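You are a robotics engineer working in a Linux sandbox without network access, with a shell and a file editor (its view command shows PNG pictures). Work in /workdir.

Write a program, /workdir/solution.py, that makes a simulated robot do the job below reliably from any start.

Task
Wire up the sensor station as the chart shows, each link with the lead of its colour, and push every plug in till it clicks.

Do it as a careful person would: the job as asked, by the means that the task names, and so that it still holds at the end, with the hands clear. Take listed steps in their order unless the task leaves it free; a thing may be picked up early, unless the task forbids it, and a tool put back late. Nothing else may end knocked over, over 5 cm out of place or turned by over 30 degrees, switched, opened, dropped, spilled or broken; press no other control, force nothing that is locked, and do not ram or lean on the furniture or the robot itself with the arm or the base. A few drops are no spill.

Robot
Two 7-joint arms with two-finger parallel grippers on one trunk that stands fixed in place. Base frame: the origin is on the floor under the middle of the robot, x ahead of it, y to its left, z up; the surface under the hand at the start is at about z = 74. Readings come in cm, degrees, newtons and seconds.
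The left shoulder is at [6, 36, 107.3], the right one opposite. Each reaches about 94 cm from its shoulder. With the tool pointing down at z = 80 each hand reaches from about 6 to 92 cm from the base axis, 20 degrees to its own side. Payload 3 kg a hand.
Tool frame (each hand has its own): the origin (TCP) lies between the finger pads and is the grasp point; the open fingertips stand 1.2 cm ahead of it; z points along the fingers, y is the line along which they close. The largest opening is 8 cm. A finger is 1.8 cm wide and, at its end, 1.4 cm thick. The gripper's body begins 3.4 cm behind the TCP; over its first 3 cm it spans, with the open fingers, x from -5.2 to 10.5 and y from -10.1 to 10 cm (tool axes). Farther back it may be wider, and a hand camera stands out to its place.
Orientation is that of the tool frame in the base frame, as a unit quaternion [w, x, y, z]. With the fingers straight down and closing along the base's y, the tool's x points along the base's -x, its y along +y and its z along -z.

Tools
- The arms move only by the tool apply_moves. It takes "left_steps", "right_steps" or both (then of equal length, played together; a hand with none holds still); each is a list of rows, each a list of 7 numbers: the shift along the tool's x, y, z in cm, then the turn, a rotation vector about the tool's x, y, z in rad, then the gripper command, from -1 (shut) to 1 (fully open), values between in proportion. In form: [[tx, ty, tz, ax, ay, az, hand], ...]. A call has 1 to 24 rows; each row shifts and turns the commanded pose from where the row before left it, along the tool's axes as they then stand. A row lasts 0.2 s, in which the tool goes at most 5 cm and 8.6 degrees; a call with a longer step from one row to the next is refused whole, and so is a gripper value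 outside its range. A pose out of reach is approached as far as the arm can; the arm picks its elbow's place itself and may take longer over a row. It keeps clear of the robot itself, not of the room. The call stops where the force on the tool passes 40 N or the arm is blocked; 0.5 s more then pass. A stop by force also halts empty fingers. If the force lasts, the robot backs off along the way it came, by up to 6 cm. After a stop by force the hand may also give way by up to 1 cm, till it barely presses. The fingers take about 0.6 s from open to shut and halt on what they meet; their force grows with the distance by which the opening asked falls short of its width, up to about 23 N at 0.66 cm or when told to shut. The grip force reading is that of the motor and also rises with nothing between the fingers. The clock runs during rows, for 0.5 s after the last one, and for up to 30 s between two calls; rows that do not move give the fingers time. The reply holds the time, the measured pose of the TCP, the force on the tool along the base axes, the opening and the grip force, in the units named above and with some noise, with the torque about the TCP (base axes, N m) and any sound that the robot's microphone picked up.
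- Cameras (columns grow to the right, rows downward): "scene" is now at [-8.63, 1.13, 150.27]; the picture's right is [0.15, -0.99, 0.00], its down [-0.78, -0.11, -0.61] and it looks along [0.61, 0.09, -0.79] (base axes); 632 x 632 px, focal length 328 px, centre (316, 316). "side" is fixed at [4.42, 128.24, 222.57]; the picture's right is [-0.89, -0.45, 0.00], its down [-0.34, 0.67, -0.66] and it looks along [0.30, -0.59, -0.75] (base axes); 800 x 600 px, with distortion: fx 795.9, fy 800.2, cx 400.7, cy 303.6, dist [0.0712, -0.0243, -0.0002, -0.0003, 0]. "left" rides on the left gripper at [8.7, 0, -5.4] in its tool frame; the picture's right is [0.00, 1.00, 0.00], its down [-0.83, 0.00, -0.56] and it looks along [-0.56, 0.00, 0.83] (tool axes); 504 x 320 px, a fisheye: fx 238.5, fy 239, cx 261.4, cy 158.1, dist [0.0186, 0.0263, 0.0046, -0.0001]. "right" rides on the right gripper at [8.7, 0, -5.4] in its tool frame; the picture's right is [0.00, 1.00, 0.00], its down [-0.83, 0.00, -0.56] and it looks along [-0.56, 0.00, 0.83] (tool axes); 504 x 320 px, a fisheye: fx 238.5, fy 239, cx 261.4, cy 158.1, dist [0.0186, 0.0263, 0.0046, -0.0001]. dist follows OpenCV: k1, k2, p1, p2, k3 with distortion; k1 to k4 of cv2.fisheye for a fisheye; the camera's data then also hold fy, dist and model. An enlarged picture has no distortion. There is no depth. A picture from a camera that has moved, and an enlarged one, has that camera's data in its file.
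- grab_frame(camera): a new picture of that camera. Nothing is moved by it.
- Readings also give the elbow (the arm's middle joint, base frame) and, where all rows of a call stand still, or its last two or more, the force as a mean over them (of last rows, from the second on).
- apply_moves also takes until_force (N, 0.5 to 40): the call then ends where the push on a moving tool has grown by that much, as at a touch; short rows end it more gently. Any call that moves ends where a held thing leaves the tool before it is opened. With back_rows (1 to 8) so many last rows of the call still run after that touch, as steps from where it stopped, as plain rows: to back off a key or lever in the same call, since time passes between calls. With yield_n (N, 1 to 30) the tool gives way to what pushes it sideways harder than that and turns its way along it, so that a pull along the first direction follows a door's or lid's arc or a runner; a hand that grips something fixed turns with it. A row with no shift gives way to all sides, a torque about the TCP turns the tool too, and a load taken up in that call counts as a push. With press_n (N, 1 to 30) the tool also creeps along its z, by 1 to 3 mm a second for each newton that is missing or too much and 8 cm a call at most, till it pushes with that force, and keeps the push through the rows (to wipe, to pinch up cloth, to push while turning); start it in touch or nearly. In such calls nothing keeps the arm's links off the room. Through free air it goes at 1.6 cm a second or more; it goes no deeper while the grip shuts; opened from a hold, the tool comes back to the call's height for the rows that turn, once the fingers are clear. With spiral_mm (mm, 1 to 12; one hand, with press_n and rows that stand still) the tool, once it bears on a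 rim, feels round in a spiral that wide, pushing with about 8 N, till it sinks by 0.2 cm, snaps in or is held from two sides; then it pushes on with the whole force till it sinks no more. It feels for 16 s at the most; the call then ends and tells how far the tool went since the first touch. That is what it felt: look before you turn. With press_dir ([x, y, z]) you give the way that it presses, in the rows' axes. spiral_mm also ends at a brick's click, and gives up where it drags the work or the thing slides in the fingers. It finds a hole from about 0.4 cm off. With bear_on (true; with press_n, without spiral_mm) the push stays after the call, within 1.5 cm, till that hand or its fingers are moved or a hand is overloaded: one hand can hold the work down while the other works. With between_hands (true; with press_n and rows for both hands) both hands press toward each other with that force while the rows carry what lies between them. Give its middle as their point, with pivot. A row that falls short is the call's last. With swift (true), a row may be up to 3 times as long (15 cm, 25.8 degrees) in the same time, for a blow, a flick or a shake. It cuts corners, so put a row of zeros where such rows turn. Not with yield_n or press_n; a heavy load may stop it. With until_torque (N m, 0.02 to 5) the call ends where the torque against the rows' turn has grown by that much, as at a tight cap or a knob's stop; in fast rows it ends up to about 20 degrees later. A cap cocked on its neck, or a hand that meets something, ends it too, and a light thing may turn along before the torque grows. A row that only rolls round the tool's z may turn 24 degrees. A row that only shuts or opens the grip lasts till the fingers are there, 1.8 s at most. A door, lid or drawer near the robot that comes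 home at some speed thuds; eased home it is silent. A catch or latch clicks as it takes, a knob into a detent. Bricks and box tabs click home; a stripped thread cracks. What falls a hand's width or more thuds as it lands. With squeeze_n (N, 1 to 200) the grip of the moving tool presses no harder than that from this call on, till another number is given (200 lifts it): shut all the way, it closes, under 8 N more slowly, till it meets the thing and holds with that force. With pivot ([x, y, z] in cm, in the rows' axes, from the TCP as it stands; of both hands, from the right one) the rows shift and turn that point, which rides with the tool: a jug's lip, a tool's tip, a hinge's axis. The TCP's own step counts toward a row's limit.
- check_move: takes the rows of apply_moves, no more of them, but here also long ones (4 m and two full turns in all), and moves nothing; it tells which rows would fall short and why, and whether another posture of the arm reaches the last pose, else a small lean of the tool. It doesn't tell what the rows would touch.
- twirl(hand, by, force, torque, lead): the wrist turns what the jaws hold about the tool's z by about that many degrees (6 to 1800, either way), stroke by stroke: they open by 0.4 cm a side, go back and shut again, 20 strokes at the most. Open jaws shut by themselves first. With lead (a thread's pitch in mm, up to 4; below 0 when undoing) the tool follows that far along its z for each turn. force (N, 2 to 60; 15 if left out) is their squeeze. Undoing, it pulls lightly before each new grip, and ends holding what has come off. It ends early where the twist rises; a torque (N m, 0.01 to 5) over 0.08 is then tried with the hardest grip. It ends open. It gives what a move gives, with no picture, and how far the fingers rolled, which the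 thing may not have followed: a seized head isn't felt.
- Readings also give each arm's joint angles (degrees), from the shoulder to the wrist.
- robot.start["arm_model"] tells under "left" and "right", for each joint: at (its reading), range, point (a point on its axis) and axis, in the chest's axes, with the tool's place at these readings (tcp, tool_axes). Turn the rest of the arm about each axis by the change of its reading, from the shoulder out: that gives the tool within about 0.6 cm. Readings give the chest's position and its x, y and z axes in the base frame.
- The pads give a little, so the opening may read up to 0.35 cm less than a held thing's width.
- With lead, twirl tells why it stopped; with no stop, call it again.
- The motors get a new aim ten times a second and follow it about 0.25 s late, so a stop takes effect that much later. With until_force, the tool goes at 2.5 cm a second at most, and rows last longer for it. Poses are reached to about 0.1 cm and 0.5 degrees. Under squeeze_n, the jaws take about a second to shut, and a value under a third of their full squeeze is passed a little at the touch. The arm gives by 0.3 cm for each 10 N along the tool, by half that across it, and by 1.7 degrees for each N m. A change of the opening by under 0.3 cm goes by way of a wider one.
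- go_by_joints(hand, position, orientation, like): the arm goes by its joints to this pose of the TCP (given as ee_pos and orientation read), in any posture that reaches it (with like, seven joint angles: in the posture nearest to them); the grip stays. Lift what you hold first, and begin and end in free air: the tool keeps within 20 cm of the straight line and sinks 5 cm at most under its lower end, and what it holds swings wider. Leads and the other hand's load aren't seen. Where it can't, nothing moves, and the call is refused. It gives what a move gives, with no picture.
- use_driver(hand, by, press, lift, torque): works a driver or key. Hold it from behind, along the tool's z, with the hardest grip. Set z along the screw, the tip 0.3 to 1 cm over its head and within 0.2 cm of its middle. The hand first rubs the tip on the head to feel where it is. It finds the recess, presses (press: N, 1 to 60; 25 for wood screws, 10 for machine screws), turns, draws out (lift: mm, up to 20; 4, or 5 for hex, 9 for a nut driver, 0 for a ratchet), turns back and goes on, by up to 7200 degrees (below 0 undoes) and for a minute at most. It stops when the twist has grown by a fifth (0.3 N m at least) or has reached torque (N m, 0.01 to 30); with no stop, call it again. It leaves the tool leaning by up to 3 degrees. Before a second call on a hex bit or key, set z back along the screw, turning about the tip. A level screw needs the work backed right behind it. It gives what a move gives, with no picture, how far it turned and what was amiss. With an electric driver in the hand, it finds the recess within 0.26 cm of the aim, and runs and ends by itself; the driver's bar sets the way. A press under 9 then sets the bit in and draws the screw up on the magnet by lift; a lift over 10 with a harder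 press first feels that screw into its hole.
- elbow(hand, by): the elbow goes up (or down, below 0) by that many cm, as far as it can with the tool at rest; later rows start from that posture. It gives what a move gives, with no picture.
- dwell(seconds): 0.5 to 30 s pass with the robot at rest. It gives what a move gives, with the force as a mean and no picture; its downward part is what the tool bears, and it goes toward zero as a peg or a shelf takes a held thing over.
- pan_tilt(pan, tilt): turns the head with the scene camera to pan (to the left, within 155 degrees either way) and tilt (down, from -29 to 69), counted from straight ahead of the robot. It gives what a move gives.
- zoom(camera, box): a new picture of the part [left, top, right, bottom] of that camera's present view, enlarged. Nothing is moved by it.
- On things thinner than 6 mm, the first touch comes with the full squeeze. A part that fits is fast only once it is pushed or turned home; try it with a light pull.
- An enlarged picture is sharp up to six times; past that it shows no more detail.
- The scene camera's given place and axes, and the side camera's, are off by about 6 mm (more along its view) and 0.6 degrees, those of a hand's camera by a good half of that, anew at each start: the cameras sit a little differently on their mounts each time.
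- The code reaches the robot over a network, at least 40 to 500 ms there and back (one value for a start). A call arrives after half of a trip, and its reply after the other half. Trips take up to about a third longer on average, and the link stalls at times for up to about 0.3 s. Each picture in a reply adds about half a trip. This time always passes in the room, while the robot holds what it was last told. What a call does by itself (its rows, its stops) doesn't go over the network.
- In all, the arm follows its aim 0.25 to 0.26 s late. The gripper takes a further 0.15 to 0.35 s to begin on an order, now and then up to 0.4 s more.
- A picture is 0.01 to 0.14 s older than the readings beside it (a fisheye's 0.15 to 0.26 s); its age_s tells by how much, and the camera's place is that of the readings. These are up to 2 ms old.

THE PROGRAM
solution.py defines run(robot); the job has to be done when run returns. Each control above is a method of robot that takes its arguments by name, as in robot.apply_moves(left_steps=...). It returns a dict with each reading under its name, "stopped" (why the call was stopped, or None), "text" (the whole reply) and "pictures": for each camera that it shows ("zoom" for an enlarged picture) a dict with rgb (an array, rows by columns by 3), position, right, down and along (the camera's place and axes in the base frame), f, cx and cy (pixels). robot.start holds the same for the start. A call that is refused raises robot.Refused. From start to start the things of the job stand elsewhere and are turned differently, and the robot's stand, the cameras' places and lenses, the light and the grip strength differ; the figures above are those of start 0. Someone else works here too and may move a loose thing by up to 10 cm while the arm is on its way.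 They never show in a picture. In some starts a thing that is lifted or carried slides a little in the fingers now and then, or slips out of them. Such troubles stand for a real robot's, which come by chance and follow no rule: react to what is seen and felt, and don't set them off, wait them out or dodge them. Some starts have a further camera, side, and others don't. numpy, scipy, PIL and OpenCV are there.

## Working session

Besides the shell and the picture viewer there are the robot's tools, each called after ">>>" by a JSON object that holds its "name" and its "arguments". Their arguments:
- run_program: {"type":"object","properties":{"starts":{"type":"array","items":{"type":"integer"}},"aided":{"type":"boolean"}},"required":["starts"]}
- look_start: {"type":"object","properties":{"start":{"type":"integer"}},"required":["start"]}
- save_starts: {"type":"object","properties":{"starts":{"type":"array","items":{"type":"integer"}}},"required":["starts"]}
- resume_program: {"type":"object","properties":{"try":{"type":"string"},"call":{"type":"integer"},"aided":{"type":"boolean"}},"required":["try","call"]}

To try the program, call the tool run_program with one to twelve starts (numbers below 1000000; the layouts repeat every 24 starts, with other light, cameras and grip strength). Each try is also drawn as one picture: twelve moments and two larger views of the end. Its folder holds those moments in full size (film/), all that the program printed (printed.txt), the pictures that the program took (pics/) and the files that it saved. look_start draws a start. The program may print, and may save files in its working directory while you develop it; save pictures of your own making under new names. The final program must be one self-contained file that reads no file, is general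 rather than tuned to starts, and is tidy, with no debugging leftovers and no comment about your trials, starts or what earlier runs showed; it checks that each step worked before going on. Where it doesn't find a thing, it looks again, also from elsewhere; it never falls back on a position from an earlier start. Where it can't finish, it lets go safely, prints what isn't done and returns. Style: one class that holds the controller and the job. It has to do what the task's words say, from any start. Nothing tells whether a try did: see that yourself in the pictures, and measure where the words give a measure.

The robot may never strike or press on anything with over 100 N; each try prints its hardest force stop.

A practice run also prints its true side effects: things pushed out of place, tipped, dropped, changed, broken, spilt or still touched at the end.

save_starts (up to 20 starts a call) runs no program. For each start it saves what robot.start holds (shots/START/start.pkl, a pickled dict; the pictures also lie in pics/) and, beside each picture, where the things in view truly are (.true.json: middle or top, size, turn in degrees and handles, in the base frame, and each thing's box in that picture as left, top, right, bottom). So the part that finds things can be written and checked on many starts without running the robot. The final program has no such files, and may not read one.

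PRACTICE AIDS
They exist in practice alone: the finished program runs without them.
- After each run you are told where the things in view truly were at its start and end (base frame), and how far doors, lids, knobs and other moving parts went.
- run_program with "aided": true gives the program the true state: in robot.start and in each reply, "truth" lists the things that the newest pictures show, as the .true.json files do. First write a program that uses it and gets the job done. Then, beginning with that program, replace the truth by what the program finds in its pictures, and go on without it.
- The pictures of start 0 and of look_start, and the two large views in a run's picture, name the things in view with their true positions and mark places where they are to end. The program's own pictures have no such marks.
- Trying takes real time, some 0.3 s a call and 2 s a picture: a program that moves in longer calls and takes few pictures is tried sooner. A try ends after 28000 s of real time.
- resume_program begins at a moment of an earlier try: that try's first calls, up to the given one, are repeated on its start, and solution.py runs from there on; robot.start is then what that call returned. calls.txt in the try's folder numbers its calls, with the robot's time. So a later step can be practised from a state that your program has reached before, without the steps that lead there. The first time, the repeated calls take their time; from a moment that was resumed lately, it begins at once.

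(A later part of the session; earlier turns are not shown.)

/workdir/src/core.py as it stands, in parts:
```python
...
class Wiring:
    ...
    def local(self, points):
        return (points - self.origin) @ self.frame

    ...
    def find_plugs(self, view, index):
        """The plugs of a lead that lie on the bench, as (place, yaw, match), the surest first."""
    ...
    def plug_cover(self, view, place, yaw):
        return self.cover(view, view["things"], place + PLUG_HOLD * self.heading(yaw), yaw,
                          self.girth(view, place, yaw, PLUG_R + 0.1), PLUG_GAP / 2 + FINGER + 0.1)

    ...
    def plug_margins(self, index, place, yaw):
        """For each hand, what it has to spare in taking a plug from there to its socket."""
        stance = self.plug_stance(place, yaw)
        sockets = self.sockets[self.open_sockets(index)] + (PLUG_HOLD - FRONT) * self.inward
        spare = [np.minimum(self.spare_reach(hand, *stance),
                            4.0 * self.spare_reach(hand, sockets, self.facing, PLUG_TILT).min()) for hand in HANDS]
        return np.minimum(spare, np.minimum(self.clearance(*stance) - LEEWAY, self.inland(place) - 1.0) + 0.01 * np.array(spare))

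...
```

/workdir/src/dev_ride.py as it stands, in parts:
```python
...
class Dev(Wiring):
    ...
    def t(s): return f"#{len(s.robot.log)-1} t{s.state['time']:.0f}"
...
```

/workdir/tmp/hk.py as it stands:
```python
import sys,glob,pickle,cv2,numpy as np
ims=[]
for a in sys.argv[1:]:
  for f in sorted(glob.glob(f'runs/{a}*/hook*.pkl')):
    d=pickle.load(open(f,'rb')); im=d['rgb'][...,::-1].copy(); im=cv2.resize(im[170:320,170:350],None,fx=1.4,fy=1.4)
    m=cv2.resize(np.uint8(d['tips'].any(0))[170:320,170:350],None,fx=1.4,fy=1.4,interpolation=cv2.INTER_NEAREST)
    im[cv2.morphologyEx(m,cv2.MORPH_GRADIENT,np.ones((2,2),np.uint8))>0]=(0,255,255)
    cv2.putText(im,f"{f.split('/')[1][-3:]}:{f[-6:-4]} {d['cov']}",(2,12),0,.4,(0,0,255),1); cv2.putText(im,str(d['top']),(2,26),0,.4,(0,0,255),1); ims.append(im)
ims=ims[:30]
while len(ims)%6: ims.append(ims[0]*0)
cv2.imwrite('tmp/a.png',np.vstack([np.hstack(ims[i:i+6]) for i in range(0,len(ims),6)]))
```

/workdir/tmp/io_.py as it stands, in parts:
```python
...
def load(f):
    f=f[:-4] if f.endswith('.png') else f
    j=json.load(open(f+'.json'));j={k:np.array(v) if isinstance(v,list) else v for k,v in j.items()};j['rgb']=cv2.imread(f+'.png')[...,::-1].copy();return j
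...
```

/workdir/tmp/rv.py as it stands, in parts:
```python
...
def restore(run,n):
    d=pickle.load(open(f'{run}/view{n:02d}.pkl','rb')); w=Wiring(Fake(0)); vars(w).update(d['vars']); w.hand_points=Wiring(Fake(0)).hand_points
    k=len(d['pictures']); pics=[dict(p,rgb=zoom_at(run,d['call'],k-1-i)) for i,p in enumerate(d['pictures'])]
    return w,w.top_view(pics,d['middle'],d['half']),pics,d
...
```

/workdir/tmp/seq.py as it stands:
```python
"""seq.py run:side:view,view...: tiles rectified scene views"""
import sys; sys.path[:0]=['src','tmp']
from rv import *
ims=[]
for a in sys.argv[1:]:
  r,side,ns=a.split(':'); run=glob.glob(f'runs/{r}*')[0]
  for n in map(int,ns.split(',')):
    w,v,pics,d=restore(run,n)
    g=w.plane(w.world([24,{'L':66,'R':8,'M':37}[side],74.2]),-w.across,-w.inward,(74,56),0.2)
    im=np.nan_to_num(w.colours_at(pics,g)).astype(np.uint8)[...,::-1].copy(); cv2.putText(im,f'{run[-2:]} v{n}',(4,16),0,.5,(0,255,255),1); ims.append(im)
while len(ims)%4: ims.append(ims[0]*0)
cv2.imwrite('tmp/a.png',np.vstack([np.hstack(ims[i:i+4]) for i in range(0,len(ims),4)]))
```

>>> {"name": "run_program", "arguments": {"starts": [176,178,179,180], "aided": true}}

```text
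start 176: the program ran to its end; ended at 220 s after 142 calls; force stops 0; side effects: none; picture: runs/029_start176/film.png
truly, at the start (base frame, cm): orange lead middle [77.5, 43.2, 74.3]; orange plug middle [91.0, 41.4, 74.7], turned 77.0 degrees; orange plug middle [90.0, 37.1, 74.7], turned 77.0 degrees; grey lead middle [53.7, 43.7, 74.2]; grey plug middle [67.4, 42.1, 74.7], turned 75.0 degrees; grey plug middle [66.2, 37.9, 74.7], turned 75.0 degrees; purple lead middle [73.7, -19.1, 74.3]; purple plug middle [87.6, -18.3, 74.7], turned 77.0 degrees; purple plug middle [86.6, -22.6, 74.7], turned 77.0 degrees; green lead middle [67.5, -29.6, 74.3]; green plug middle [80.1, -35.1, 74.7], turned 57.0 degrees; green plug middle [77.7, -38.8, 74.7], turned 57.0 degrees
truly, at the end (base frame, cm): orange lead middle [60.1, 64.7, 74.3]; orange plug middle [65.8, 51.4, 74.8], turned 21.0 degrees; orange plug middle [63.4, 52.6, 74.8], turned 30.0 degrees; grey lead middle [54.0, 43.1, 74.2]; grey plug middle [67.5, 39.8, 74.8], turned 74.0 degrees; grey plug middle [66.1, 37.7, 74.8], turned 73.0 degrees; purple lead middle [51.8, -28.8, 73.9]; purple plug middle [56.9, -42.5, 74.8], turned 10.0 degrees; purple plug middle [59.7, -36.8, 74.8], turned 42.0 degrees; green lead middle [46.6, -19.4, 71.1]; green plug middle [52.8, -29.3, 75.1], turned -162.0 degrees; green plug middle [59.2, -25.6, 74.8], turned -118.0 degrees
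The station is wired as the chart shows; every plug has clicked.
plugged [] drags 4 anew 0 picks 0 presses 0 t 219.7 real 396

start 178: the program ran to its end; ended at 235 s after 128 calls; force stops 0; side effects: io green a on the floor; io green b on the floor; picture: runs/029_start178/film.png
truly, at the start (base frame, cm): orange lead middle [58.6, 53.3, 74.3]; orange plug middle [72.4, 53.6, 74.7], turned 82.0 degrees; orange plug middle [71.8, 49.2, 74.7], turned 82.0 degrees; grey lead middle [75.8, 40.7, 74.3]; grey plug middle [88.4, 45.7, 74.7], turned 107.0 degrees; grey plug middle [89.7, 41.4, 74.7], turned 107.0 degrees; purple lead middle [80.4, -14.1, 77.4]; purple plug middle [90.3, -21.2, 74.7], turned 56.0 degrees; purple plug middle [87.8, -24.9, 74.7], turned 56.0 degrees; green lead middle [59.8, -28.5, 74.3]; green plug middle [72.5, -33.7, 74.7], turned 59.0 degrees; green plug middle [70.2, -37.4, 74.7], turned 59.0 degrees; wiring chart middle [95.0, 9.4, 95.3], turned -89.0 degrees
truly, at the end (base frame, cm): orange lead middle [59.6, 52.7, 74.3]; orange plug middle [73.0, 55.2, 74.8], turned 91.0 degrees; orange plug middle [73.4, 50.2, 74.8], turned 90.0 degrees; grey lead middle [75.0, 53.1, 75.4]; grey plug middle [67.6, 49.5, 75.2], turned 122.0 degrees; grey plug middle [60.4, 58.3, 74.8], turned 65.0 degrees; purple lead middle [80.4, -14.1, 77.4]; purple plug middle [90.3, -21.2, 74.7], turned 56.0 degrees; purple plug middle [87.8, -24.9, 74.7], turned 56.0 degrees; green lead middle [42.0, -41.2, 0.4]; green plug middle [41.8, -29.9, 0.8], turned -179.0 degrees; green plug middle [36.8, -26.7, 0.8], turned -160.0 degrees
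The station is wired as the chart shows; every plug has clicked.
plugged [] drags 4 anew 0 picks 0 presses 0 t 234.8 real 417

start 179: the program ran to its end; ended at 209 s after 143 calls; force stops 0; side effects: io purple a on the floor; io purple b on the floor; picture: runs/029_start179/film.png
truly, at the start (base frame, cm): orange lead middle [78.8, 41.1, 74.3]; orange plug middle [90.0, 42.4, 74.7], turned 118.0 degrees; orange plug middle [92.1, 38.5, 74.7], turned 118.0 degrees; grey lead middle [60.5, 40.7, 74.3]; grey plug middle [74.2, 40.1, 74.7], turned 78.0 degrees; grey plug middle [73.3, 35.8, 74.7], turned 78.0 degrees; purple lead middle [59.9, -29.3, 74.3]; purple plug middle [72.9, -24.9, 74.7], turned 99.0 degrees; purple plug middle [73.6, -29.2, 74.7], turned 99.0 degrees; green lead middle [56.6, -44.2, 74.3]; green plug middle [69.8, -40.6, 74.7], turned 96.0 degrees; green plug middle [70.3, -44.9, 74.7], turned 96.0 degrees
truly, at the end (base frame, cm): orange lead middle [59.6, 55.3, 74.6]; orange plug middle [66.6, 47.2, 74.8], turned 54.0 degrees; orange plug middle [63.2, 43.2, 74.9], turned 79.0 degrees; grey lead middle [46.1, 44.4, 70.9]; grey plug middle [55.2, 46.5, 74.8], turned -80.0 degrees; grey plug middle [60.2, 40.5, 74.8], turned -108.0 degrees; purple lead middle [47.2, -28.2, 0.6]; purple plug middle [34.9, -39.2, 0.8], turned 134.0 degrees; purple plug middle [41.6, -36.8, 0.8], turned 135.0 degrees; green lead middle [56.6, -44.2, 74.3]; green plug middle [69.8, -40.6, 74.7], turned 96.0 degrees; green plug middle [70.3, -44.9, 74.7], turned 96.0 degrees
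The station is wired as the chart shows; every plug has clicked.
plugged [] drags 4 anew 0 picks 0 presses 0 t 209.2 real 387

start 180: the program ran to its end; ended at 225 s after 143 calls; force stops 0; side effects: none; picture: runs/029_start180/film.png
truly, at the start (base frame, cm): orange lead middle [60.5, 50.4, 74.3]; orange plug middle [71.5, 58.7, 74.7], turned 118.0 degrees; orange plug middle [73.6, 54.8, 74.7], turned 118.0 degrees; grey lead middle [57.9, 35.7, 74.3]; grey plug middle [70.3, 41.6, 74.7], turned 107.0 degrees; grey plug middle [71.6, 37.4, 74.7], turned 106.0 degrees; purple lead middle [61.1, -19.2, 74.3]; purple plug middle [74.5, -22.4, 74.7], turned 67.0 degrees; purple plug middle [72.8, -26.5, 74.7], turned 67.0 degrees; green lead middle [72.5, -42.0, 74.3]; green plug middle [82.5, -32.6, 74.7], turned 124.0 degrees; green plug middle [85.0, -36.3, 74.7], turned 124.0 degrees
truly, at the end (base frame, cm): orange lead middle [48.9, 52.0, 72.8]; orange plug middle [63.4, 55.3, 74.8], turned -77.0 degrees; orange plug middle [59.2, 48.6, 74.8], turned -101.0 degrees; grey lead middle [57.9, 35.7, 74.3]; grey plug middle [70.3, 41.6, 74.7], turned 107.0 degrees; grey plug middle [71.6, 37.4, 74.7], turned 106.0 degrees; purple lead middle [48.2, -35.9, 72.7]; purple plug middle [60.2, -37.5, 74.8], turned 84.0 degrees; purple plug middle [60.8, -29.4, 74.8], turned 120.0 degrees; green lead middle [62.0, -18.5, 74.9]; green plug middle [61.5, -32.9, 75.0], turned -176.0 degrees; green plug middle [64.9, -30.8, 74.8], turned -174.0 degrees
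The station is wired as the chart shows; every plug has clicked.
plugged [] drags 4 anew 0 picks 0 presses 0 t 225.3 real 462
```

```bash
cd /workdir && for r in runs/029_*; do echo == $r; grep -E "thud|hook|axis" $r/steps.txt | tr '\n' ' ' | sed 's/axis/\naxis/g; s/  */ /g; s/np.float64//g'; echo; done; python3 tmp/hk.py 029
```

```text
== runs/029_start176
 
axis [ 0.99 -0. -0.17] #63 t84 heard: thud hook #68 t96 1 -> 0 [0.0, 0.0] [] 
axis [ 0.96 -0.01 -0.26] #87 t125 heard: thud, thud hook #92 t136 2 -> 0 [0.0, 0.0] [] 
axis [ 0.97 0. -0.26] #111 t165 heard: thud hook #116 t176 3 -> 0 [0.0, 0.0] [] 
axis [ 0.98 0. -0.17] #135 t205 heard: thud hook #140 t216 4 -> 0 [0.0, 0.0] [] 
== runs/029_start178
 
axis [ 0.98 0. -0.18] #61 t96 heard: thud hook #66 t108 1 -> 0 [0.0, 0.0] [] 
axis [ 0.99 -0. -0.17] #83 t140 heard: thud, thud hook #88 t152 2 -> 0 [0.0, 0.0] [] 
axis [ 0.97 -0.01 -0.25] #102 t178 heard: thud, thud, thud, thud hook #107 t190 3 -> 0 [0.0, 0.0] [] 
axis [ 0.98 0. -0.18] #122 t220 heard: thud, thud hook #127 t232 4 -> 0 [0.0, 0.0] [] 
== runs/029_start179
 
axis [ 0.97 0. -0.23] #64 t81 heard: thud, thud hook #69 t92 1 -> 0 [0.0, 0.0] [] 
axis [ 0.98 -0. -0.22] #88 t120 heard: thud hook #93 t130 2 -> 0 [0.0, 0.0] [] 
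axis [ 0.97 -0. -0.26] #112 t157 heard: thud, thud, thud, thud hook #117 t168 3 -> 0 [0.0, 0.0] [] 
axis [ 0.98 0. -0.22] #137 t196 heard: thud, thud hook #142 t206 4 -> 0 [0.0, 0.0] [] 
== runs/029_start180
 
axis [ 0.98 -0. -0.17] #66 t84 heard: thud, thud hook #71 t95 1 -> 0 [0.0, 0.0] [] 
axis [ 1. -0. 0.09] #91 t130 heard: thud, thud hook #94 t138 2 -> 0 [0.0, 0.0] [] 
axis [ 1. -0.01 0.09] #113 t172 heard: thud, thud hook #118 t183 3 -> 0 [0.0, 0.0] [] 
axis [ 0.97 0. -0.26] #137 t211 heard: thud, thud hook #142 t222 4 -> 0 [0.0, 0.0] [] Traceback (most recent call last):
  File "/workdir/tmp/hk.py", line 11, in <module>
    cv2.imwrite('tmp/a.png',np.vstack([np.hstack(ims[i:i+6]) for i in range(0,len(ims),6)]))
                            ~~~~~~~~~^^^^^^^^^^^^^^^^^^^^^^^^^^^^^^^^^^^^^^^^^^^^^^^^^^^^^^
    return _nx.concatenate(arrs, 0, dtype=dtype, casting=casting)
           ~~~~~~~~~~~~~~~^^^^^^^^^^^^^^^^^^^^^^^^^^^^^^^^^^^^^^^
ValueError: need at least one array to concatenate
```

View /workdir/tmp/a.png

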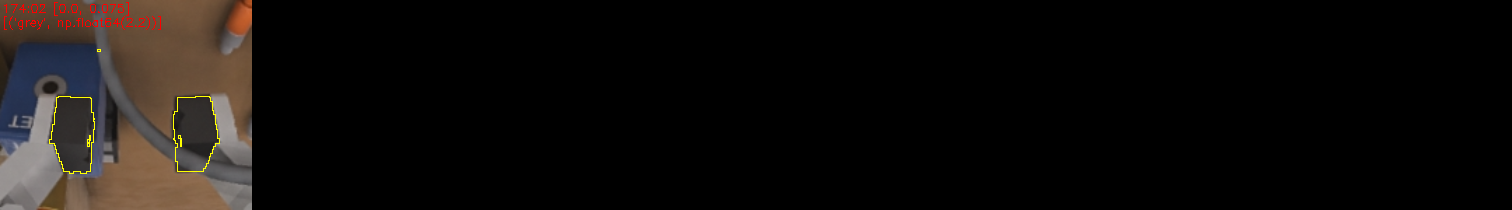

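```bash
cd /workdir && python3 tmp/st.py 026_start159 026_start167 026_start146 026_start166; for r in runs/026_*; do echo $r $(tail -1 $r/printed.txt); done
```

```text
== 026_start159
#37 v1 relay 3 R (86 -32 19 15) (89 -42 124 0 40) (63 -26 0 15) g0.35
#58 v3 relay 2 R (63 -24 6 3) (89 -42 124 0 40) (63 -26 0 3) g0.35
#78 v5 relay 2 R (82 -34 -2 3) (89 -42 121 0 38) (63 -26 0 3) g0.35
#99 v7 PLUG 2 R (82 -38 44) g1.44 pitch-4.50 p! p! p! p! pitch-6.00 P
#146 v10 PLUG 2 R (80 -33 -20) g1.37 P
#168 v12 relay 0 L (62 52 3 3) (86 59 119 0 36) (61 43 0 3) g0.35
#191 v14 PLUG 0 L (76 54 5)
#197 v16 relay 0 L (63 42 -1 3) (79 61 121 0 38) (59 39 0 3) g0.35
#221 v18 relay 1 L (83 48 -14 3) (85 59 126 0 42) (58 43 0 3) g0.35
#242 v20 PLUG 3 R (74 -49 40) g1.36 P
#270 v22 PLUG 3 R (80 -45 -42) g1.38 P
#297 v24 relay 0 L (64 55 14 3) (74 56 119 0 36) (61 30 0 3) g0.37
#318 v26 relay 1 L (80 57 -10 3) (86 56 121 0 38) (61 40 0 3) g0.31
#339 v28 PLUG 1 L (79 51 -20) g1.38 P
#367 v30 begin_anew V 1 <pop> P
#386 v31 PLUG 1 L (76 57 15) g1.4 P
#409 v33 relay 0 L (54 28 16 3) (86 58 112 0 28) (61 43 0 3) g!2.0
#421 v35 relay 0 L (58 30 19 15) (86 58 117 0 34) (61 43 0 15) g0.36
#443 v37 PLUG 0 L (73 49 53) g1.38 P
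#471 v39 PLUG 0 L (76 63 40) g1.39 P
== 026_start167
#37 v1 relay 2 R (68 -32 0 3) (83 -51 119 0 36) (63 -29 0 3) g0.36
#56 v3 relay 1 L (70 33 -11 3) (84 51 123 0 40) (64 29 0 3) g0.31
#79 v5 PLUG 1 L (83 45 21) g1.39 P
#102 v7 PLUG 1 L (78 44 2) g1.38 pitch-5.00 p! p! p! pitch-9.00 P
#136 v9 relay 0 L (66 45 -26 3) (84 54 124 0 40) (64 32 0 3) g0.33
#160 v11 PLUG 2 R (78 -47 -26) g1.37 P
#182 v13 begin_anew V 2 <pop> P
#201 v14 begin_anew V 2 <pop> P
#221 v15 PLUG 0 L (81 51 14) g1.35 P
#243 v17 PLUG 0 L (74 47 42) g1.37 P
#269 v19 relay 3 R (87 -38 -23 15) (79 -54 125 0 42) (66 -28 0 15) g0.35
#293 v21 PLUG 3 R (70 -51 -22) g1.38 P
#320 v23 begin_anew V 3 <pop> P
#338 v24 PLUG 3 R (75 -49 -32) g1.36 P
#363 v26 PLUG 2 R (76 -41 1) g1.39 P
== 026_start146
#36 v1 relay 2 R (67 -15 -9 15) (89 -37 124 0 40) (63 -20 0 15) g0.37
#58 v3 PLUG 2 R (69 -24 -49) g1.41 P
#83 v5 PLUG 2 R (81 -34 -48) g1.4 P
#105 v7 relay 3 R (85 -26 6 15) (84 -37 124 0 40) (63 -14 0 15) g0.32
#126 v9 PLUG 3 R (74 -29 1)
#132 v11 PLUG 3 R (74 -25 -50) g1.38 P
#156 v13 PLUG 3 R (81 -38 -34) g1.43 P
#182 v15 relay 1 L (82 52 37 3) (84 62 123 0 40) (64 39 0 3) g0.32
#204 v17 PLUG 1 L (76 54 7) g1.38 P
#230 v19 begin_anew V 1 <pop> P
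#251 v20 begin_anew V 1 <pop> P
#273 v21 PLUG 0 L (74 62 -34) g1.4 P
#301 v23 begin_anew V 0 <pop> P
#320 v24 PLUG 0 L (70 65 61) g1.4 P
#348 v26 PLUG 1 L (78 59 17) g1.42 P
== 026_start166
#37 v1 relay 2 R (65 -21 8 3) (88 -43 114 0 30) (63 -28 0 3) g0.34
#61 v3 relay 1 L (63 41 2 3) (78 59 120 0 36) (58 37 0 3) g0.33
#82 v5 relay 2 R (70 -33 -28 3) (89 -42 122 0 38) (63 -26 0 3) g0.28
#105 v7 relay 1 L (59 37 5 3) (79 59 121 0 38) (58 37 0 3) g0.3
#129 v9 PLUG 1 L (78 59 29) g1.36 P
#153 v11 begin_anew V 1 <pop> P
#175 v12 PLUG 2 R (68 -30 -38) g1.38 P
#203 v14 begin_anew V 2 <pop> P
#224 v15 relay 3 R (86 -30 6 15) (89 -42 124 0 40) (63 -26 0 15) g0.32
#248 v17 PLUG 3 R (83 -37 -7) g1.38 P
#273 v19 PLUG 3 R (77 -37 -76) g1.35 P
#296 v21 PLUG 0 L (87 49 -7) g1.37 P
#321 v23 PLUG 0 L (77 56 23) g1.34 P
#345 v25 PLUG 2 R (73 -41 -56) g1.38 P
#364 v27 begin_anew V 1 <pop> P
#385 v28 PLUG 1 L (75 55 67) g1.38 P
runs/026_start146 plugged [0, 1, 2, 3, 4, 5, 6, 7] drags 3 anew 3 picks 9 presses 11 t 1028.8 real 2102
runs/026_start147 plugged [0, 1, 2, 3, 4, 5, 6, 7] drags 3 anew 0 picks 8 presses 8 t 792.4 real 1661
runs/026_start148 plugged [0, 1, 2, 3, 4, 5, 6, 7] drags 2 anew 0 picks 8 presses 8 t 788.1 real 1524
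runs/026_start150 plugged [1, 2, 4, 5, 6, 7] drags 3 anew 0 picks 6 presses 7 t 864.5 real 1949
runs/026_start152 plugged [0, 1, 2, 3, 4, 5, 6, 7] drags 3 anew 0 picks 8 presses 8 t 755.1 real 1536
runs/026_start155 plugged [0, 1, 2, 3, 4, 5, 6, 7] drags 4 anew 0 picks 8 presses 8 t 915.0 real 1836
runs/026_start156 plugged [0, 1, 2, 3, 4, 5, 6, 7] drags 3 anew 0 picks 8 presses 8 t 783.4 real 1590
runs/026_start159 plugged [0, 1, 2, 3, 4, 5, 6, 7] drags 10 anew 1 picks 9 presses 13 t 1406.1 real 2847
runs/026_start161 plugged [0, 1, 2, 3, 4, 5, 6, 7] drags 2 anew 0 picks 8 presses 9 t 770.9 real 1627
runs/026_start164 plugged [0, 1, 2, 3, 4, 5, 6, 7] drags 4 anew 1 picks 8 presses 9 t 881.2 real 1915
runs/026_start166 plugged [0, 1, 2, 3, 4, 5, 6, 7] drags 5 anew 3 picks 8 presses 11 t 1123.1 real 2425
runs/026_start167 plugged [0, 1, 2, 3, 4, 5, 6, 7] drags 4 anew 3 picks 8 presses 14 t 1105.2 real 2414
```

```bash
cd /workdir && python3 tmp/seq.py 026_start146:L:19,20,23 026_start166:L:11,27 026_start166:R:14 026_start167:R:13,14,23 026_start159:L:30 026_start164:L:1 026_start164:R:1 && python3 - <<'E'
import sys; sys.path[:0]=['src','tmp']
from rv import *
for r,n,i in (('146',19,1),('146',20,1),('146',23,0),('166',11,1),('166',27,1),('166',14,2),('167',13,2),('167',14,2),('167',23,3),('159',30,1)):
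    w,v,pics,d=restore('runs/026_start'+r,n)
    T=d['truth']; T=T['things'] if isinstance(T,dict) else T
    print(r,n,[(np.round(w.local(p[0])[:2]).tolist(),round(p[1]),'m%.2f'%p[2],'marg%.1f'%w.plug_margins(i,*p[:2]).max(),'cov%.2f'%w.plug_cover(v,*p[:2])) for p in w.find_plugs(v,i)])
E
```

```text
146 19 [([1.0, 41.0], 24, 'm0.96', 'marg2.3', 'cov1.00')]
146 20 [([4.0, 44.0], 37, 'm1.00', 'marg3.6', 'cov1.00')]
146 23 [([5.0, 33.0], 37, 'm0.97', 'marg-2.3', 'cov0.06')]
166 11 [([1.0, 48.0], 65, 'm1.00', 'marg7.9', 'cov1.00')]
166 27 [([-9.0, 29.0], 97, 'm1.00', 'marg-1.9', 'cov0.11')]
166 14 [([11.0, -47.0], -48, 'm1.00', 'marg7.4', 'cov1.00')]
167 13 [([2.0, -43.0], 0, 'm0.99', 'marg5.2', 'cov1.00')]
167 14 [([2.0, -42.0], -3, 'm0.99', 'marg4.3', 'cov1.00')]
167 23 [([6.0, -45.0], -13, 'm0.99', 'marg5.2', 'cov0.85')]
159 30 [([6.0, 45.0], 10, 'm0.99', 'marg5.3', 'cov0.09')]
```

View /workdir/tmp/a.png

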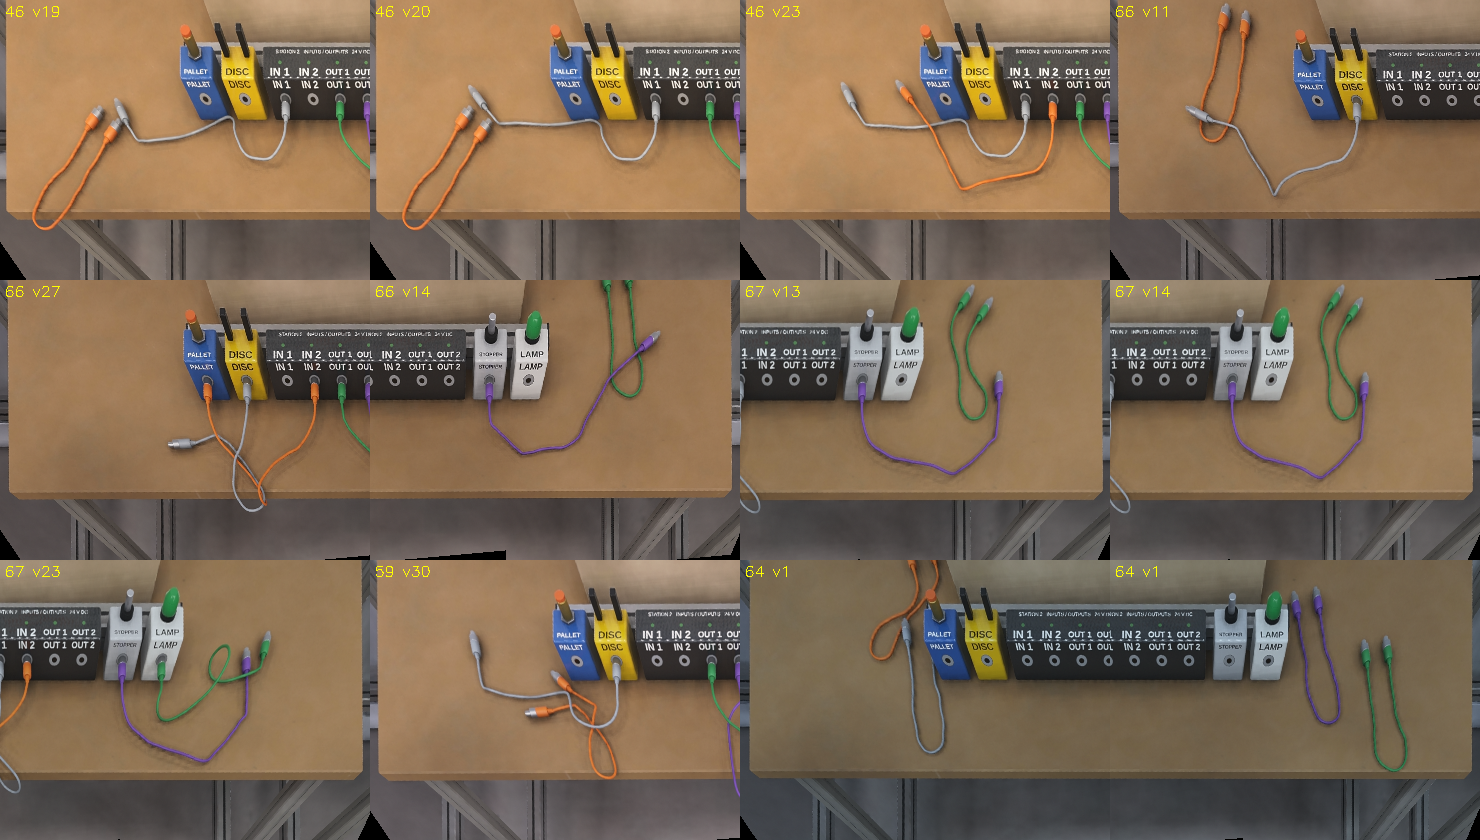

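```bash
cd /workdir && sed -n '/^#99 /,/^#146/p' runs/026_start159/steps.txt | cut -c1-170; sed -n '/^#102 /,/^#136/p' runs/026_start167/steps.txt | cut -c1-170; python3 - <<'E'
import pickle,numpy as np
for r,a,b in (('159',108,143),('167',112,133)):
  L=pickle.load(open(f'/workdir/runs/026_start{r}/log.pkl','rb'))
  for i in range(a,b):
    n,kw,x=L[i]
    if 'press_n' in kw:
        h='left' if 'left_steps' in kw else 'right'; T=x['truth']; T=T['things'] if isinstance(T,dict) else T
        p=min((t for t in T if t['name'].endswith('plug')),key=lambda t:np.linalg.norm(np.subtract(t['centre'],x[h+'_ee_pos'])))
        print(r,i,x[h+'_force'],p['centre'],p['tilt'],p['yaw'],(x['stopped'] or '')[:60],[l[:150] for l in x['text'].splitlines() if 'spiral' in l or 'felt' in l or 'sank' in l][:1])
E
```

```text
#99 t258 v7 plug_in V 2 right ([82.4 -37.6 74.8] 43.76 0.99) None
   #112 t282 grasp ([81.3 -37.9 75.5] 35.67 17.00) -> True at ([81.4 -37.9 75.5] 35.40 17.42) w 1.44
   #116 t315 hang_and_lay (([85.3 -40.3 128.6] -0.25 45.00) ([85.3 -40.3 123.6] -0.25 45.00) ([61.4 -5.5 77.5] -0.25 17.00)) None -> True at ([61.6 -5.3 77.7] 0.13 17.25)
   held 1 [ 3.59  0.   -0.58] (-4.50) true (array([ 0.72, -0.01, -0.51]), 81, 84.0)
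   #121 t325 press 15.00 -> False at ([66.1 -5.4 78.7] -1.04 20.17) w 1.44
   #122 t327 press 20.00 -> False at ([66.5 -5.4 78.7] -1.06 19.92) w 1.44
   held 2 [ 3.6   0.   -0.24] (0.00) true (array([ 0.77, -0.02, -0.53]), 82, 84.0)
   #130 t350 press 15.00 -> False at ([66.1 -5.5 78.8] -0.57 16.79) w 1.43
   #131 t351 press 20.00 -> False at ([66.2 -5.5 78.8] -0.60 16.44) w 1.43
   held 3 [ 3.58  0.   -0.77] (-6.00) true (array([ 0.74,  0.  , -0.5 ]), 83, 84.0)
    #139 t360 heard: snap
   #139 t364 press 15.00 -> True at ([66.5 -5.5 78.5] -0.49 22.37) w 1.43
   joints #143 t373 [-12.7, -44.6, -27.5, 149.9, -19.9, 72.3, -26.9] [29.93, -59.99, 109.96] None
#146 t376 v10 plug_in V 2 right ([80.0 -32.7 74.8] -20.11 0.99) None
#102 t242 v7 plug_in V 1 left ([77.7 44.5 74.8] 1.97 0.92) None
   #110 t260 grasp ([76.6 44.2 75.5] 9.17 17.00) -> True at ([76.6 44.2 75.5] 9.52 16.85) w 1.38
   #112 t295 carry 5 ([74.1 15.4 77.9]) -> True at ([66.6 7.9 77.4] -0.36 17.02) w 1.38
   held 2 [ 3.58  0.   -0.37] (-5.00) true (array([ 0.9 ,  0.04, -0.4 ]), 77, 95.0)
   #116 t312 press 15.00 -> False at ([71.0 7.8 78.6] 0.06 21.90) w 1.38
   #117 t313 press 20.00 -> False at ([71.2 7.7 78.6] 0.32 21.68) w 1.38
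   held 3 [3.6  0.   0.01] (0.00) true (array([ 0.72, -0.1 , -0.4 ]), 79, 94.0)
   #123 t336 press 15.00 -> False at ([70.5 8.1 78.3] -0.06 16.32) w 1.38
   held 4 [ 3.55  0.   -0.59] (-9.00) true (array([ 0.81,  0.02, -0.35]), 78, 94.0)
    #129 t342 heard: snap
   #129 t349 press 15.00 -> True at ([71.5 7.8 78.3] 0.19 25.54) w 1.38
   joints #133 t356 [-12.8, -44.5, -27.4, 149.8, -19.8, 72.4, -26.8] [29.99, 60.03, 110.05] None
#136 t358 v9 relay 0 left ([65.9 44.7 75.4] -25.85 3.00) (([84.5 54.0 124.0] -0.38 40.50) ([84.5 54.0 120.0] -0.38 40.50) ([77.6 46.6 105.8] -0.38 28.00) ([70.0 38.3 92.9
159 121 [-0.5, -0.4, 0.1] [66.9, -5.4, 78.3] 84 84.0 stopped in row 3 (right hand): it sank and bears again, or i ['stopped in row 3 (right hand): it sank and bears again, or is held from two sides; the commanded pose is now the measured one']
159 122 [-14.0, -2.3, 3.1] [67.2, -5.4, 78.2] 84 84.0  []
159 130 [-0.1, -0.6, -1.5] [66.8, -5.5, 78.3] 83 83.0 stopped in row 3 (right hand): it sank and bears again, or i ['stopped in row 3 (right hand): it sank and bears again, or is held from two sides; the commanded pose is now the measured one']
159 131 [-19.5, -2.9, 4.4] [66.9, -5.5, 78.3] 82 83.0  []
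159 139 [-1.8, 0.3, 1.9] [67.3, -5.5, 78.1] 88 88.0 stopped in row 3 (right hand): it sank and bears again, or i ['stopped in row 3 (right hand): it sank and bears again, or is held from two sides; the commanded pose is now the measured one']
167 116 [0.4, 1.0, 0.0] [71.9, 7.8, 78.3] 83 93.0 stopped in row 3 (left hand): it sank and bears again, or is ['stopped in row 3 (left hand): it sank and bears again, or is held from two sides; the commanded pose is now the measured one']
167 117 [-16.5, 3.4, 2.5] [72.1, 7.8, 78.3] 83 93.0  []
167 123 [-6.3, 1.7, -2.6] [71.3, 8.1, 77.9] 78 94.0  []
167 129 [0.0, 0.4, -1.5] [72.3, 7.8, 78.1] 88 91.0 stopped in row 3 (left hand): it sank and bears again, or is ['stopped in row 3 (left hand): it sank and bears again, or is held from two sides; the commanded pose is now the measured one']
```

```bash
cd /workdir && sed -n 1,120p src/d_station.py; awk 'length>120{print FILENAME": "FNR": "$0}' src/[a-z]_*.py
```

```text
    # ------------------------------------------------------- station and chart

    def set_sockets(self, sockets):
        """Keeps the sockets, ordered from right to left, and the station frame that they give."""
        self.sockets = sockets
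        self.origin = sockets.mean(0) * [1, 1, 0]
        self.facing = -np.degrees(np.arctan(np.polyfit(sockets[:, 1], sockets[:, 0], 1)[0]))
        self.inward, self.across = self.heading(self.facing), self.heading(self.facing + 90.0)
        self.frame = np.stack([self.inward, self.across, UP], -1)
        first, last = self.local(sockets[[0, -1]])[:, 1]
        level = sockets[:, 2].mean()
        self.bench = bench = level - SOCKET_RISE
        self.solids = np.array([
            [[0.0, first - 3.3, bench], [6.4, last + 3.3, level + 4.0]],     # modules
            [[2.6, first - 1.7, bench], [5.8, last + 1.7, level + 8.5]],     # what stands on them
            [[6.1, first - 4.5, bench], [10.6, last + 4.5, level + 2.2]],    # rail
            [[10.5, first - 4.2, bench], [14.0, last + 4.2, bench + 1.0]],  # its feet
            [[14.3, first + 0.3, bench], [37.0, last - 0.3, level + 4.3]],   # the chart's plinth
            [[15.5, first + 1.0, bench], [37.0, last - 1.0, level + 31.0]],  # chart
        ])

    def local(self, points):
        return (points - self.origin) @ self.frame

    def world(self, points):
        return np.asarray(points, float) @ self.frame.T + self.origin

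    @staticmethod
    def ring_match(colours, step):
        """How much each place of a front view looks like a socket: a dark hole in an even ring."""
        grey = np.nan_to_num(colours).mean(-1)
        half = int(RING_R / step) + 1
        radius = np.hypot(*np.mgrid[-half:half + 1, -half:half + 1]) * step
        weight = np.clip((0.9 * RING_R - radius) / step + 0.5, 0, 1)
        weight /= weight.sum()
        shape = np.clip((radius - HOLE_R) / max(step, 0.1) + 0.5, 0, 1)
        shape -= np.sum(shape * weight)
        shape /= np.sqrt(np.sum(shape ** 2 * weight))
        mean = cv2.filter2D(grey, -1, weight)
        spread = np.maximum(cv2.filter2D(grey ** 2, -1, weight) - mean ** 2, 0)
        return cv2.filter2D(grey, -1, shape * weight) / np.sqrt(spread + 30.0)

    @staticmethod
    def peaks(image, least, apart):
        """Rows and columns of the image's peaks, the highest first."""
        top = cv2.dilate(image, np.ones((apart, apart), np.uint8))
        found = np.argwhere((image >= top) & (image > least))
        return found[np.argsort(-image[tuple(found.T)])]

    def socket_row(self, pictures):
        """The longest level row of sockets in the scene camera's pictures."""
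        eye, step = pictures[0]["position"], 0.08
        grid = self.plane(np.array([70.0, 75.0, 94.0]), -np.array([0, 1.0, 0]), -UP, (135.0, 36.0), step)
        colours = self.colours_at(pictures, grid)
        match = np.max([self.ring_match(colours, step * scale) for scale in (0.85, 1.0, 1.18)], 0)
        found = self.peaks(match, 0.72, 31)[:60]
        rays = grid[tuple(found.T)] - eye
        points = eye + rays * ((BENCH_Z + SOCKET_RISE - eye[2]) / rays[:, 2:])
        best, best_score = points[:0], 0.0
        for i, j in zip(*np.triu_indices(len(points), 1)):
            line = self.unit(points[j] - points[i])
            near = np.flatnonzero(np.abs(np.cross(points - points[i], line)[:, 2]) < 0.35)
            near = near[np.argsort(points[near, 1])]
            for run in np.split(near, np.flatnonzero(np.diff(points[near, 1]) > 12.0) + 1):
                score = np.sum(match[tuple(found[run].T)] - 0.6)
                if abs(line[1]) > 0.85 and score > best_score:
                    best, best_score = points[run], score
        return best

    def sightings(self, picture, sockets, search):
        """Where the picture shows the sockets, all about equally far off, as (picture, number, pixel)."""
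        step, half = 0.05, search + RING_R + 1.0
        offsets = self.plane(half * (self.across + UP), -self.across, -UP, (2 * half, 2 * half), step)
        matches = [self.ring_match(self.colours_at([picture], socket + offsets), step) for socket in sockets]
        votes = sum(cv2.dilate(np.maximum(match - 0.6, 0), np.ones((33, 33), np.uint8)) for match in matches)
        votes[np.linalg.norm(offsets, axis=-1) > search] = 0
        near = np.linalg.norm(offsets - offsets[votes >= votes.max()].mean(0), axis=-1) < 1.8
        found = []
        for number, (socket, match) in enumerate(zip(sockets, matches)):
            weight = np.maximum(match[near] - (match[near].max() - 0.1), 0)
            if match[near].max() > 0.8:
                found.append((picture, number, self.project(picture, socket + np.average(offsets[near], 0, weight))))
        return found

    @staticmethod
    def word_image(colours):
        """The print on a plain patch, cut out and scaled to one size, for comparing words."""
        grey = np.nan_to_num(colours).mean(-1).astype(np.float32)
        ink = np.abs(grey - np.median(np.r_[grey[0], grey[-1], grey[:, 0], grey[:, -1]]))
        ink = np.clip(ink / max(np.percentile(ink, 97), 1.0), 0, 1)
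        rows = np.flatnonzero((ink > 0.5).mean(1) > 0.08)
        rows = max(np.split(rows, np.flatnonzero(np.diff(rows) > 1) + 1), key=len)
        if len(rows) < 3:
            return np.zeros((24, 120), np.float32)
        ink = ink[rows[0]:rows[-1] + 1]
        columns = np.flatnonzero((ink > 0.5).any(0))
        word = cv2.resize(ink[:, columns[0]:columns[-1] + 1], (120, 24), interpolation=cv2.INTER_AREA)
        word = cv2.GaussianBlur(word, (0, 0), 1.2)
        word -= word.mean()
        return word / max(np.linalg.norm(word), 1e-6)

    def chart_links(self, picture):
        """The chart's links: the words in the two boxes and the colour of the line between them."""
        rgb = picture["rgb"].astype(np.float32)
        darkest = cv2.GaussianBlur(rgb.min(-1), (0, 0), 0.6)
        paper = cv2.morphologyEx(darkest, cv2.MORPH_CLOSE, np.ones((21, 21), np.uint8))
        bright = (darkest > 0.8 * paper).astype(np.uint8)
        boxes = []
        contours, nesting = cv2.findContours(bright, cv2.RETR_CCOMP, cv2.CHAIN_APPROX_NONE)
        for contour, (_, _, child, parent) in zip(contours, nesting[0]):
            area = cv2.contourArea(contour)
            if parent >= 0 or child < 0 or not 0.002 < area / bright.size < 0.05:
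                continue
            quad = cv2.approxPolyDP(contour, 0.03 * cv2.arcLength(contour, True), True)[:, 0]
            if len(quad) != 4 or abs(cv2.contourArea(quad) / area - 1) > 0.15:
                continue
            quad = quad[np.argsort(quad[:, 0])]
            quad = np.vstack([side[np.argsort(side[:, 1])] for side in (quad[:2], quad[2:])]).astype(np.float32)
            flat = cv2.getPerspectiveTransform(quad, np.float32([[0, 0], [0, 100], [240, 0], [240, 100]]))
            word = self.word_image(cv2.warpPerspective(rgb, flat, (240, 100))[12:-12, 7:-7])
src/e_leads.py: 39:         top = seen & (np.linalg.norm(tints - self.bench_tint, axis=-1) < 0.12) & (light > 0.8 * np.median(light[middle]))
src/f_plan.py: 82:         return np.minimum(spare, np.minimum(self.clearance(*stance) - LEEWAY, self.inland(place) - 1.0) + 0.01 * np.array(spare))
src/f_plan.py: 105:         return (np.minimum(self.sample(room, self.cells(view, places), 7.0), 7.0) + np.minimum(self.outside(places), 17.0)
src/f_plan.py: 156:         held = [self.sample(view["leads"][index], self.cells(view, lines + (places + along * self.heading(yaws))[:, None]))
src/f_plan.py: 211:                 if any(np.linalg.norm(stance[0] - place) < 4.0 and abs(stance[1] - yaw) < 90.0 for place, yaw, _ in tried):
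src/g_hands.py: 152:             outward = np.outer(np.sin(np.radians(angles)), level[:, 1]) + np.outer(np.cos(np.radians(angles)), level[:, 2])
src/g_hands.py: 153:             return [self.sample(image, self.project(picture, middles[:, None] + np.multiply.outer(radii + side, outward)))
```

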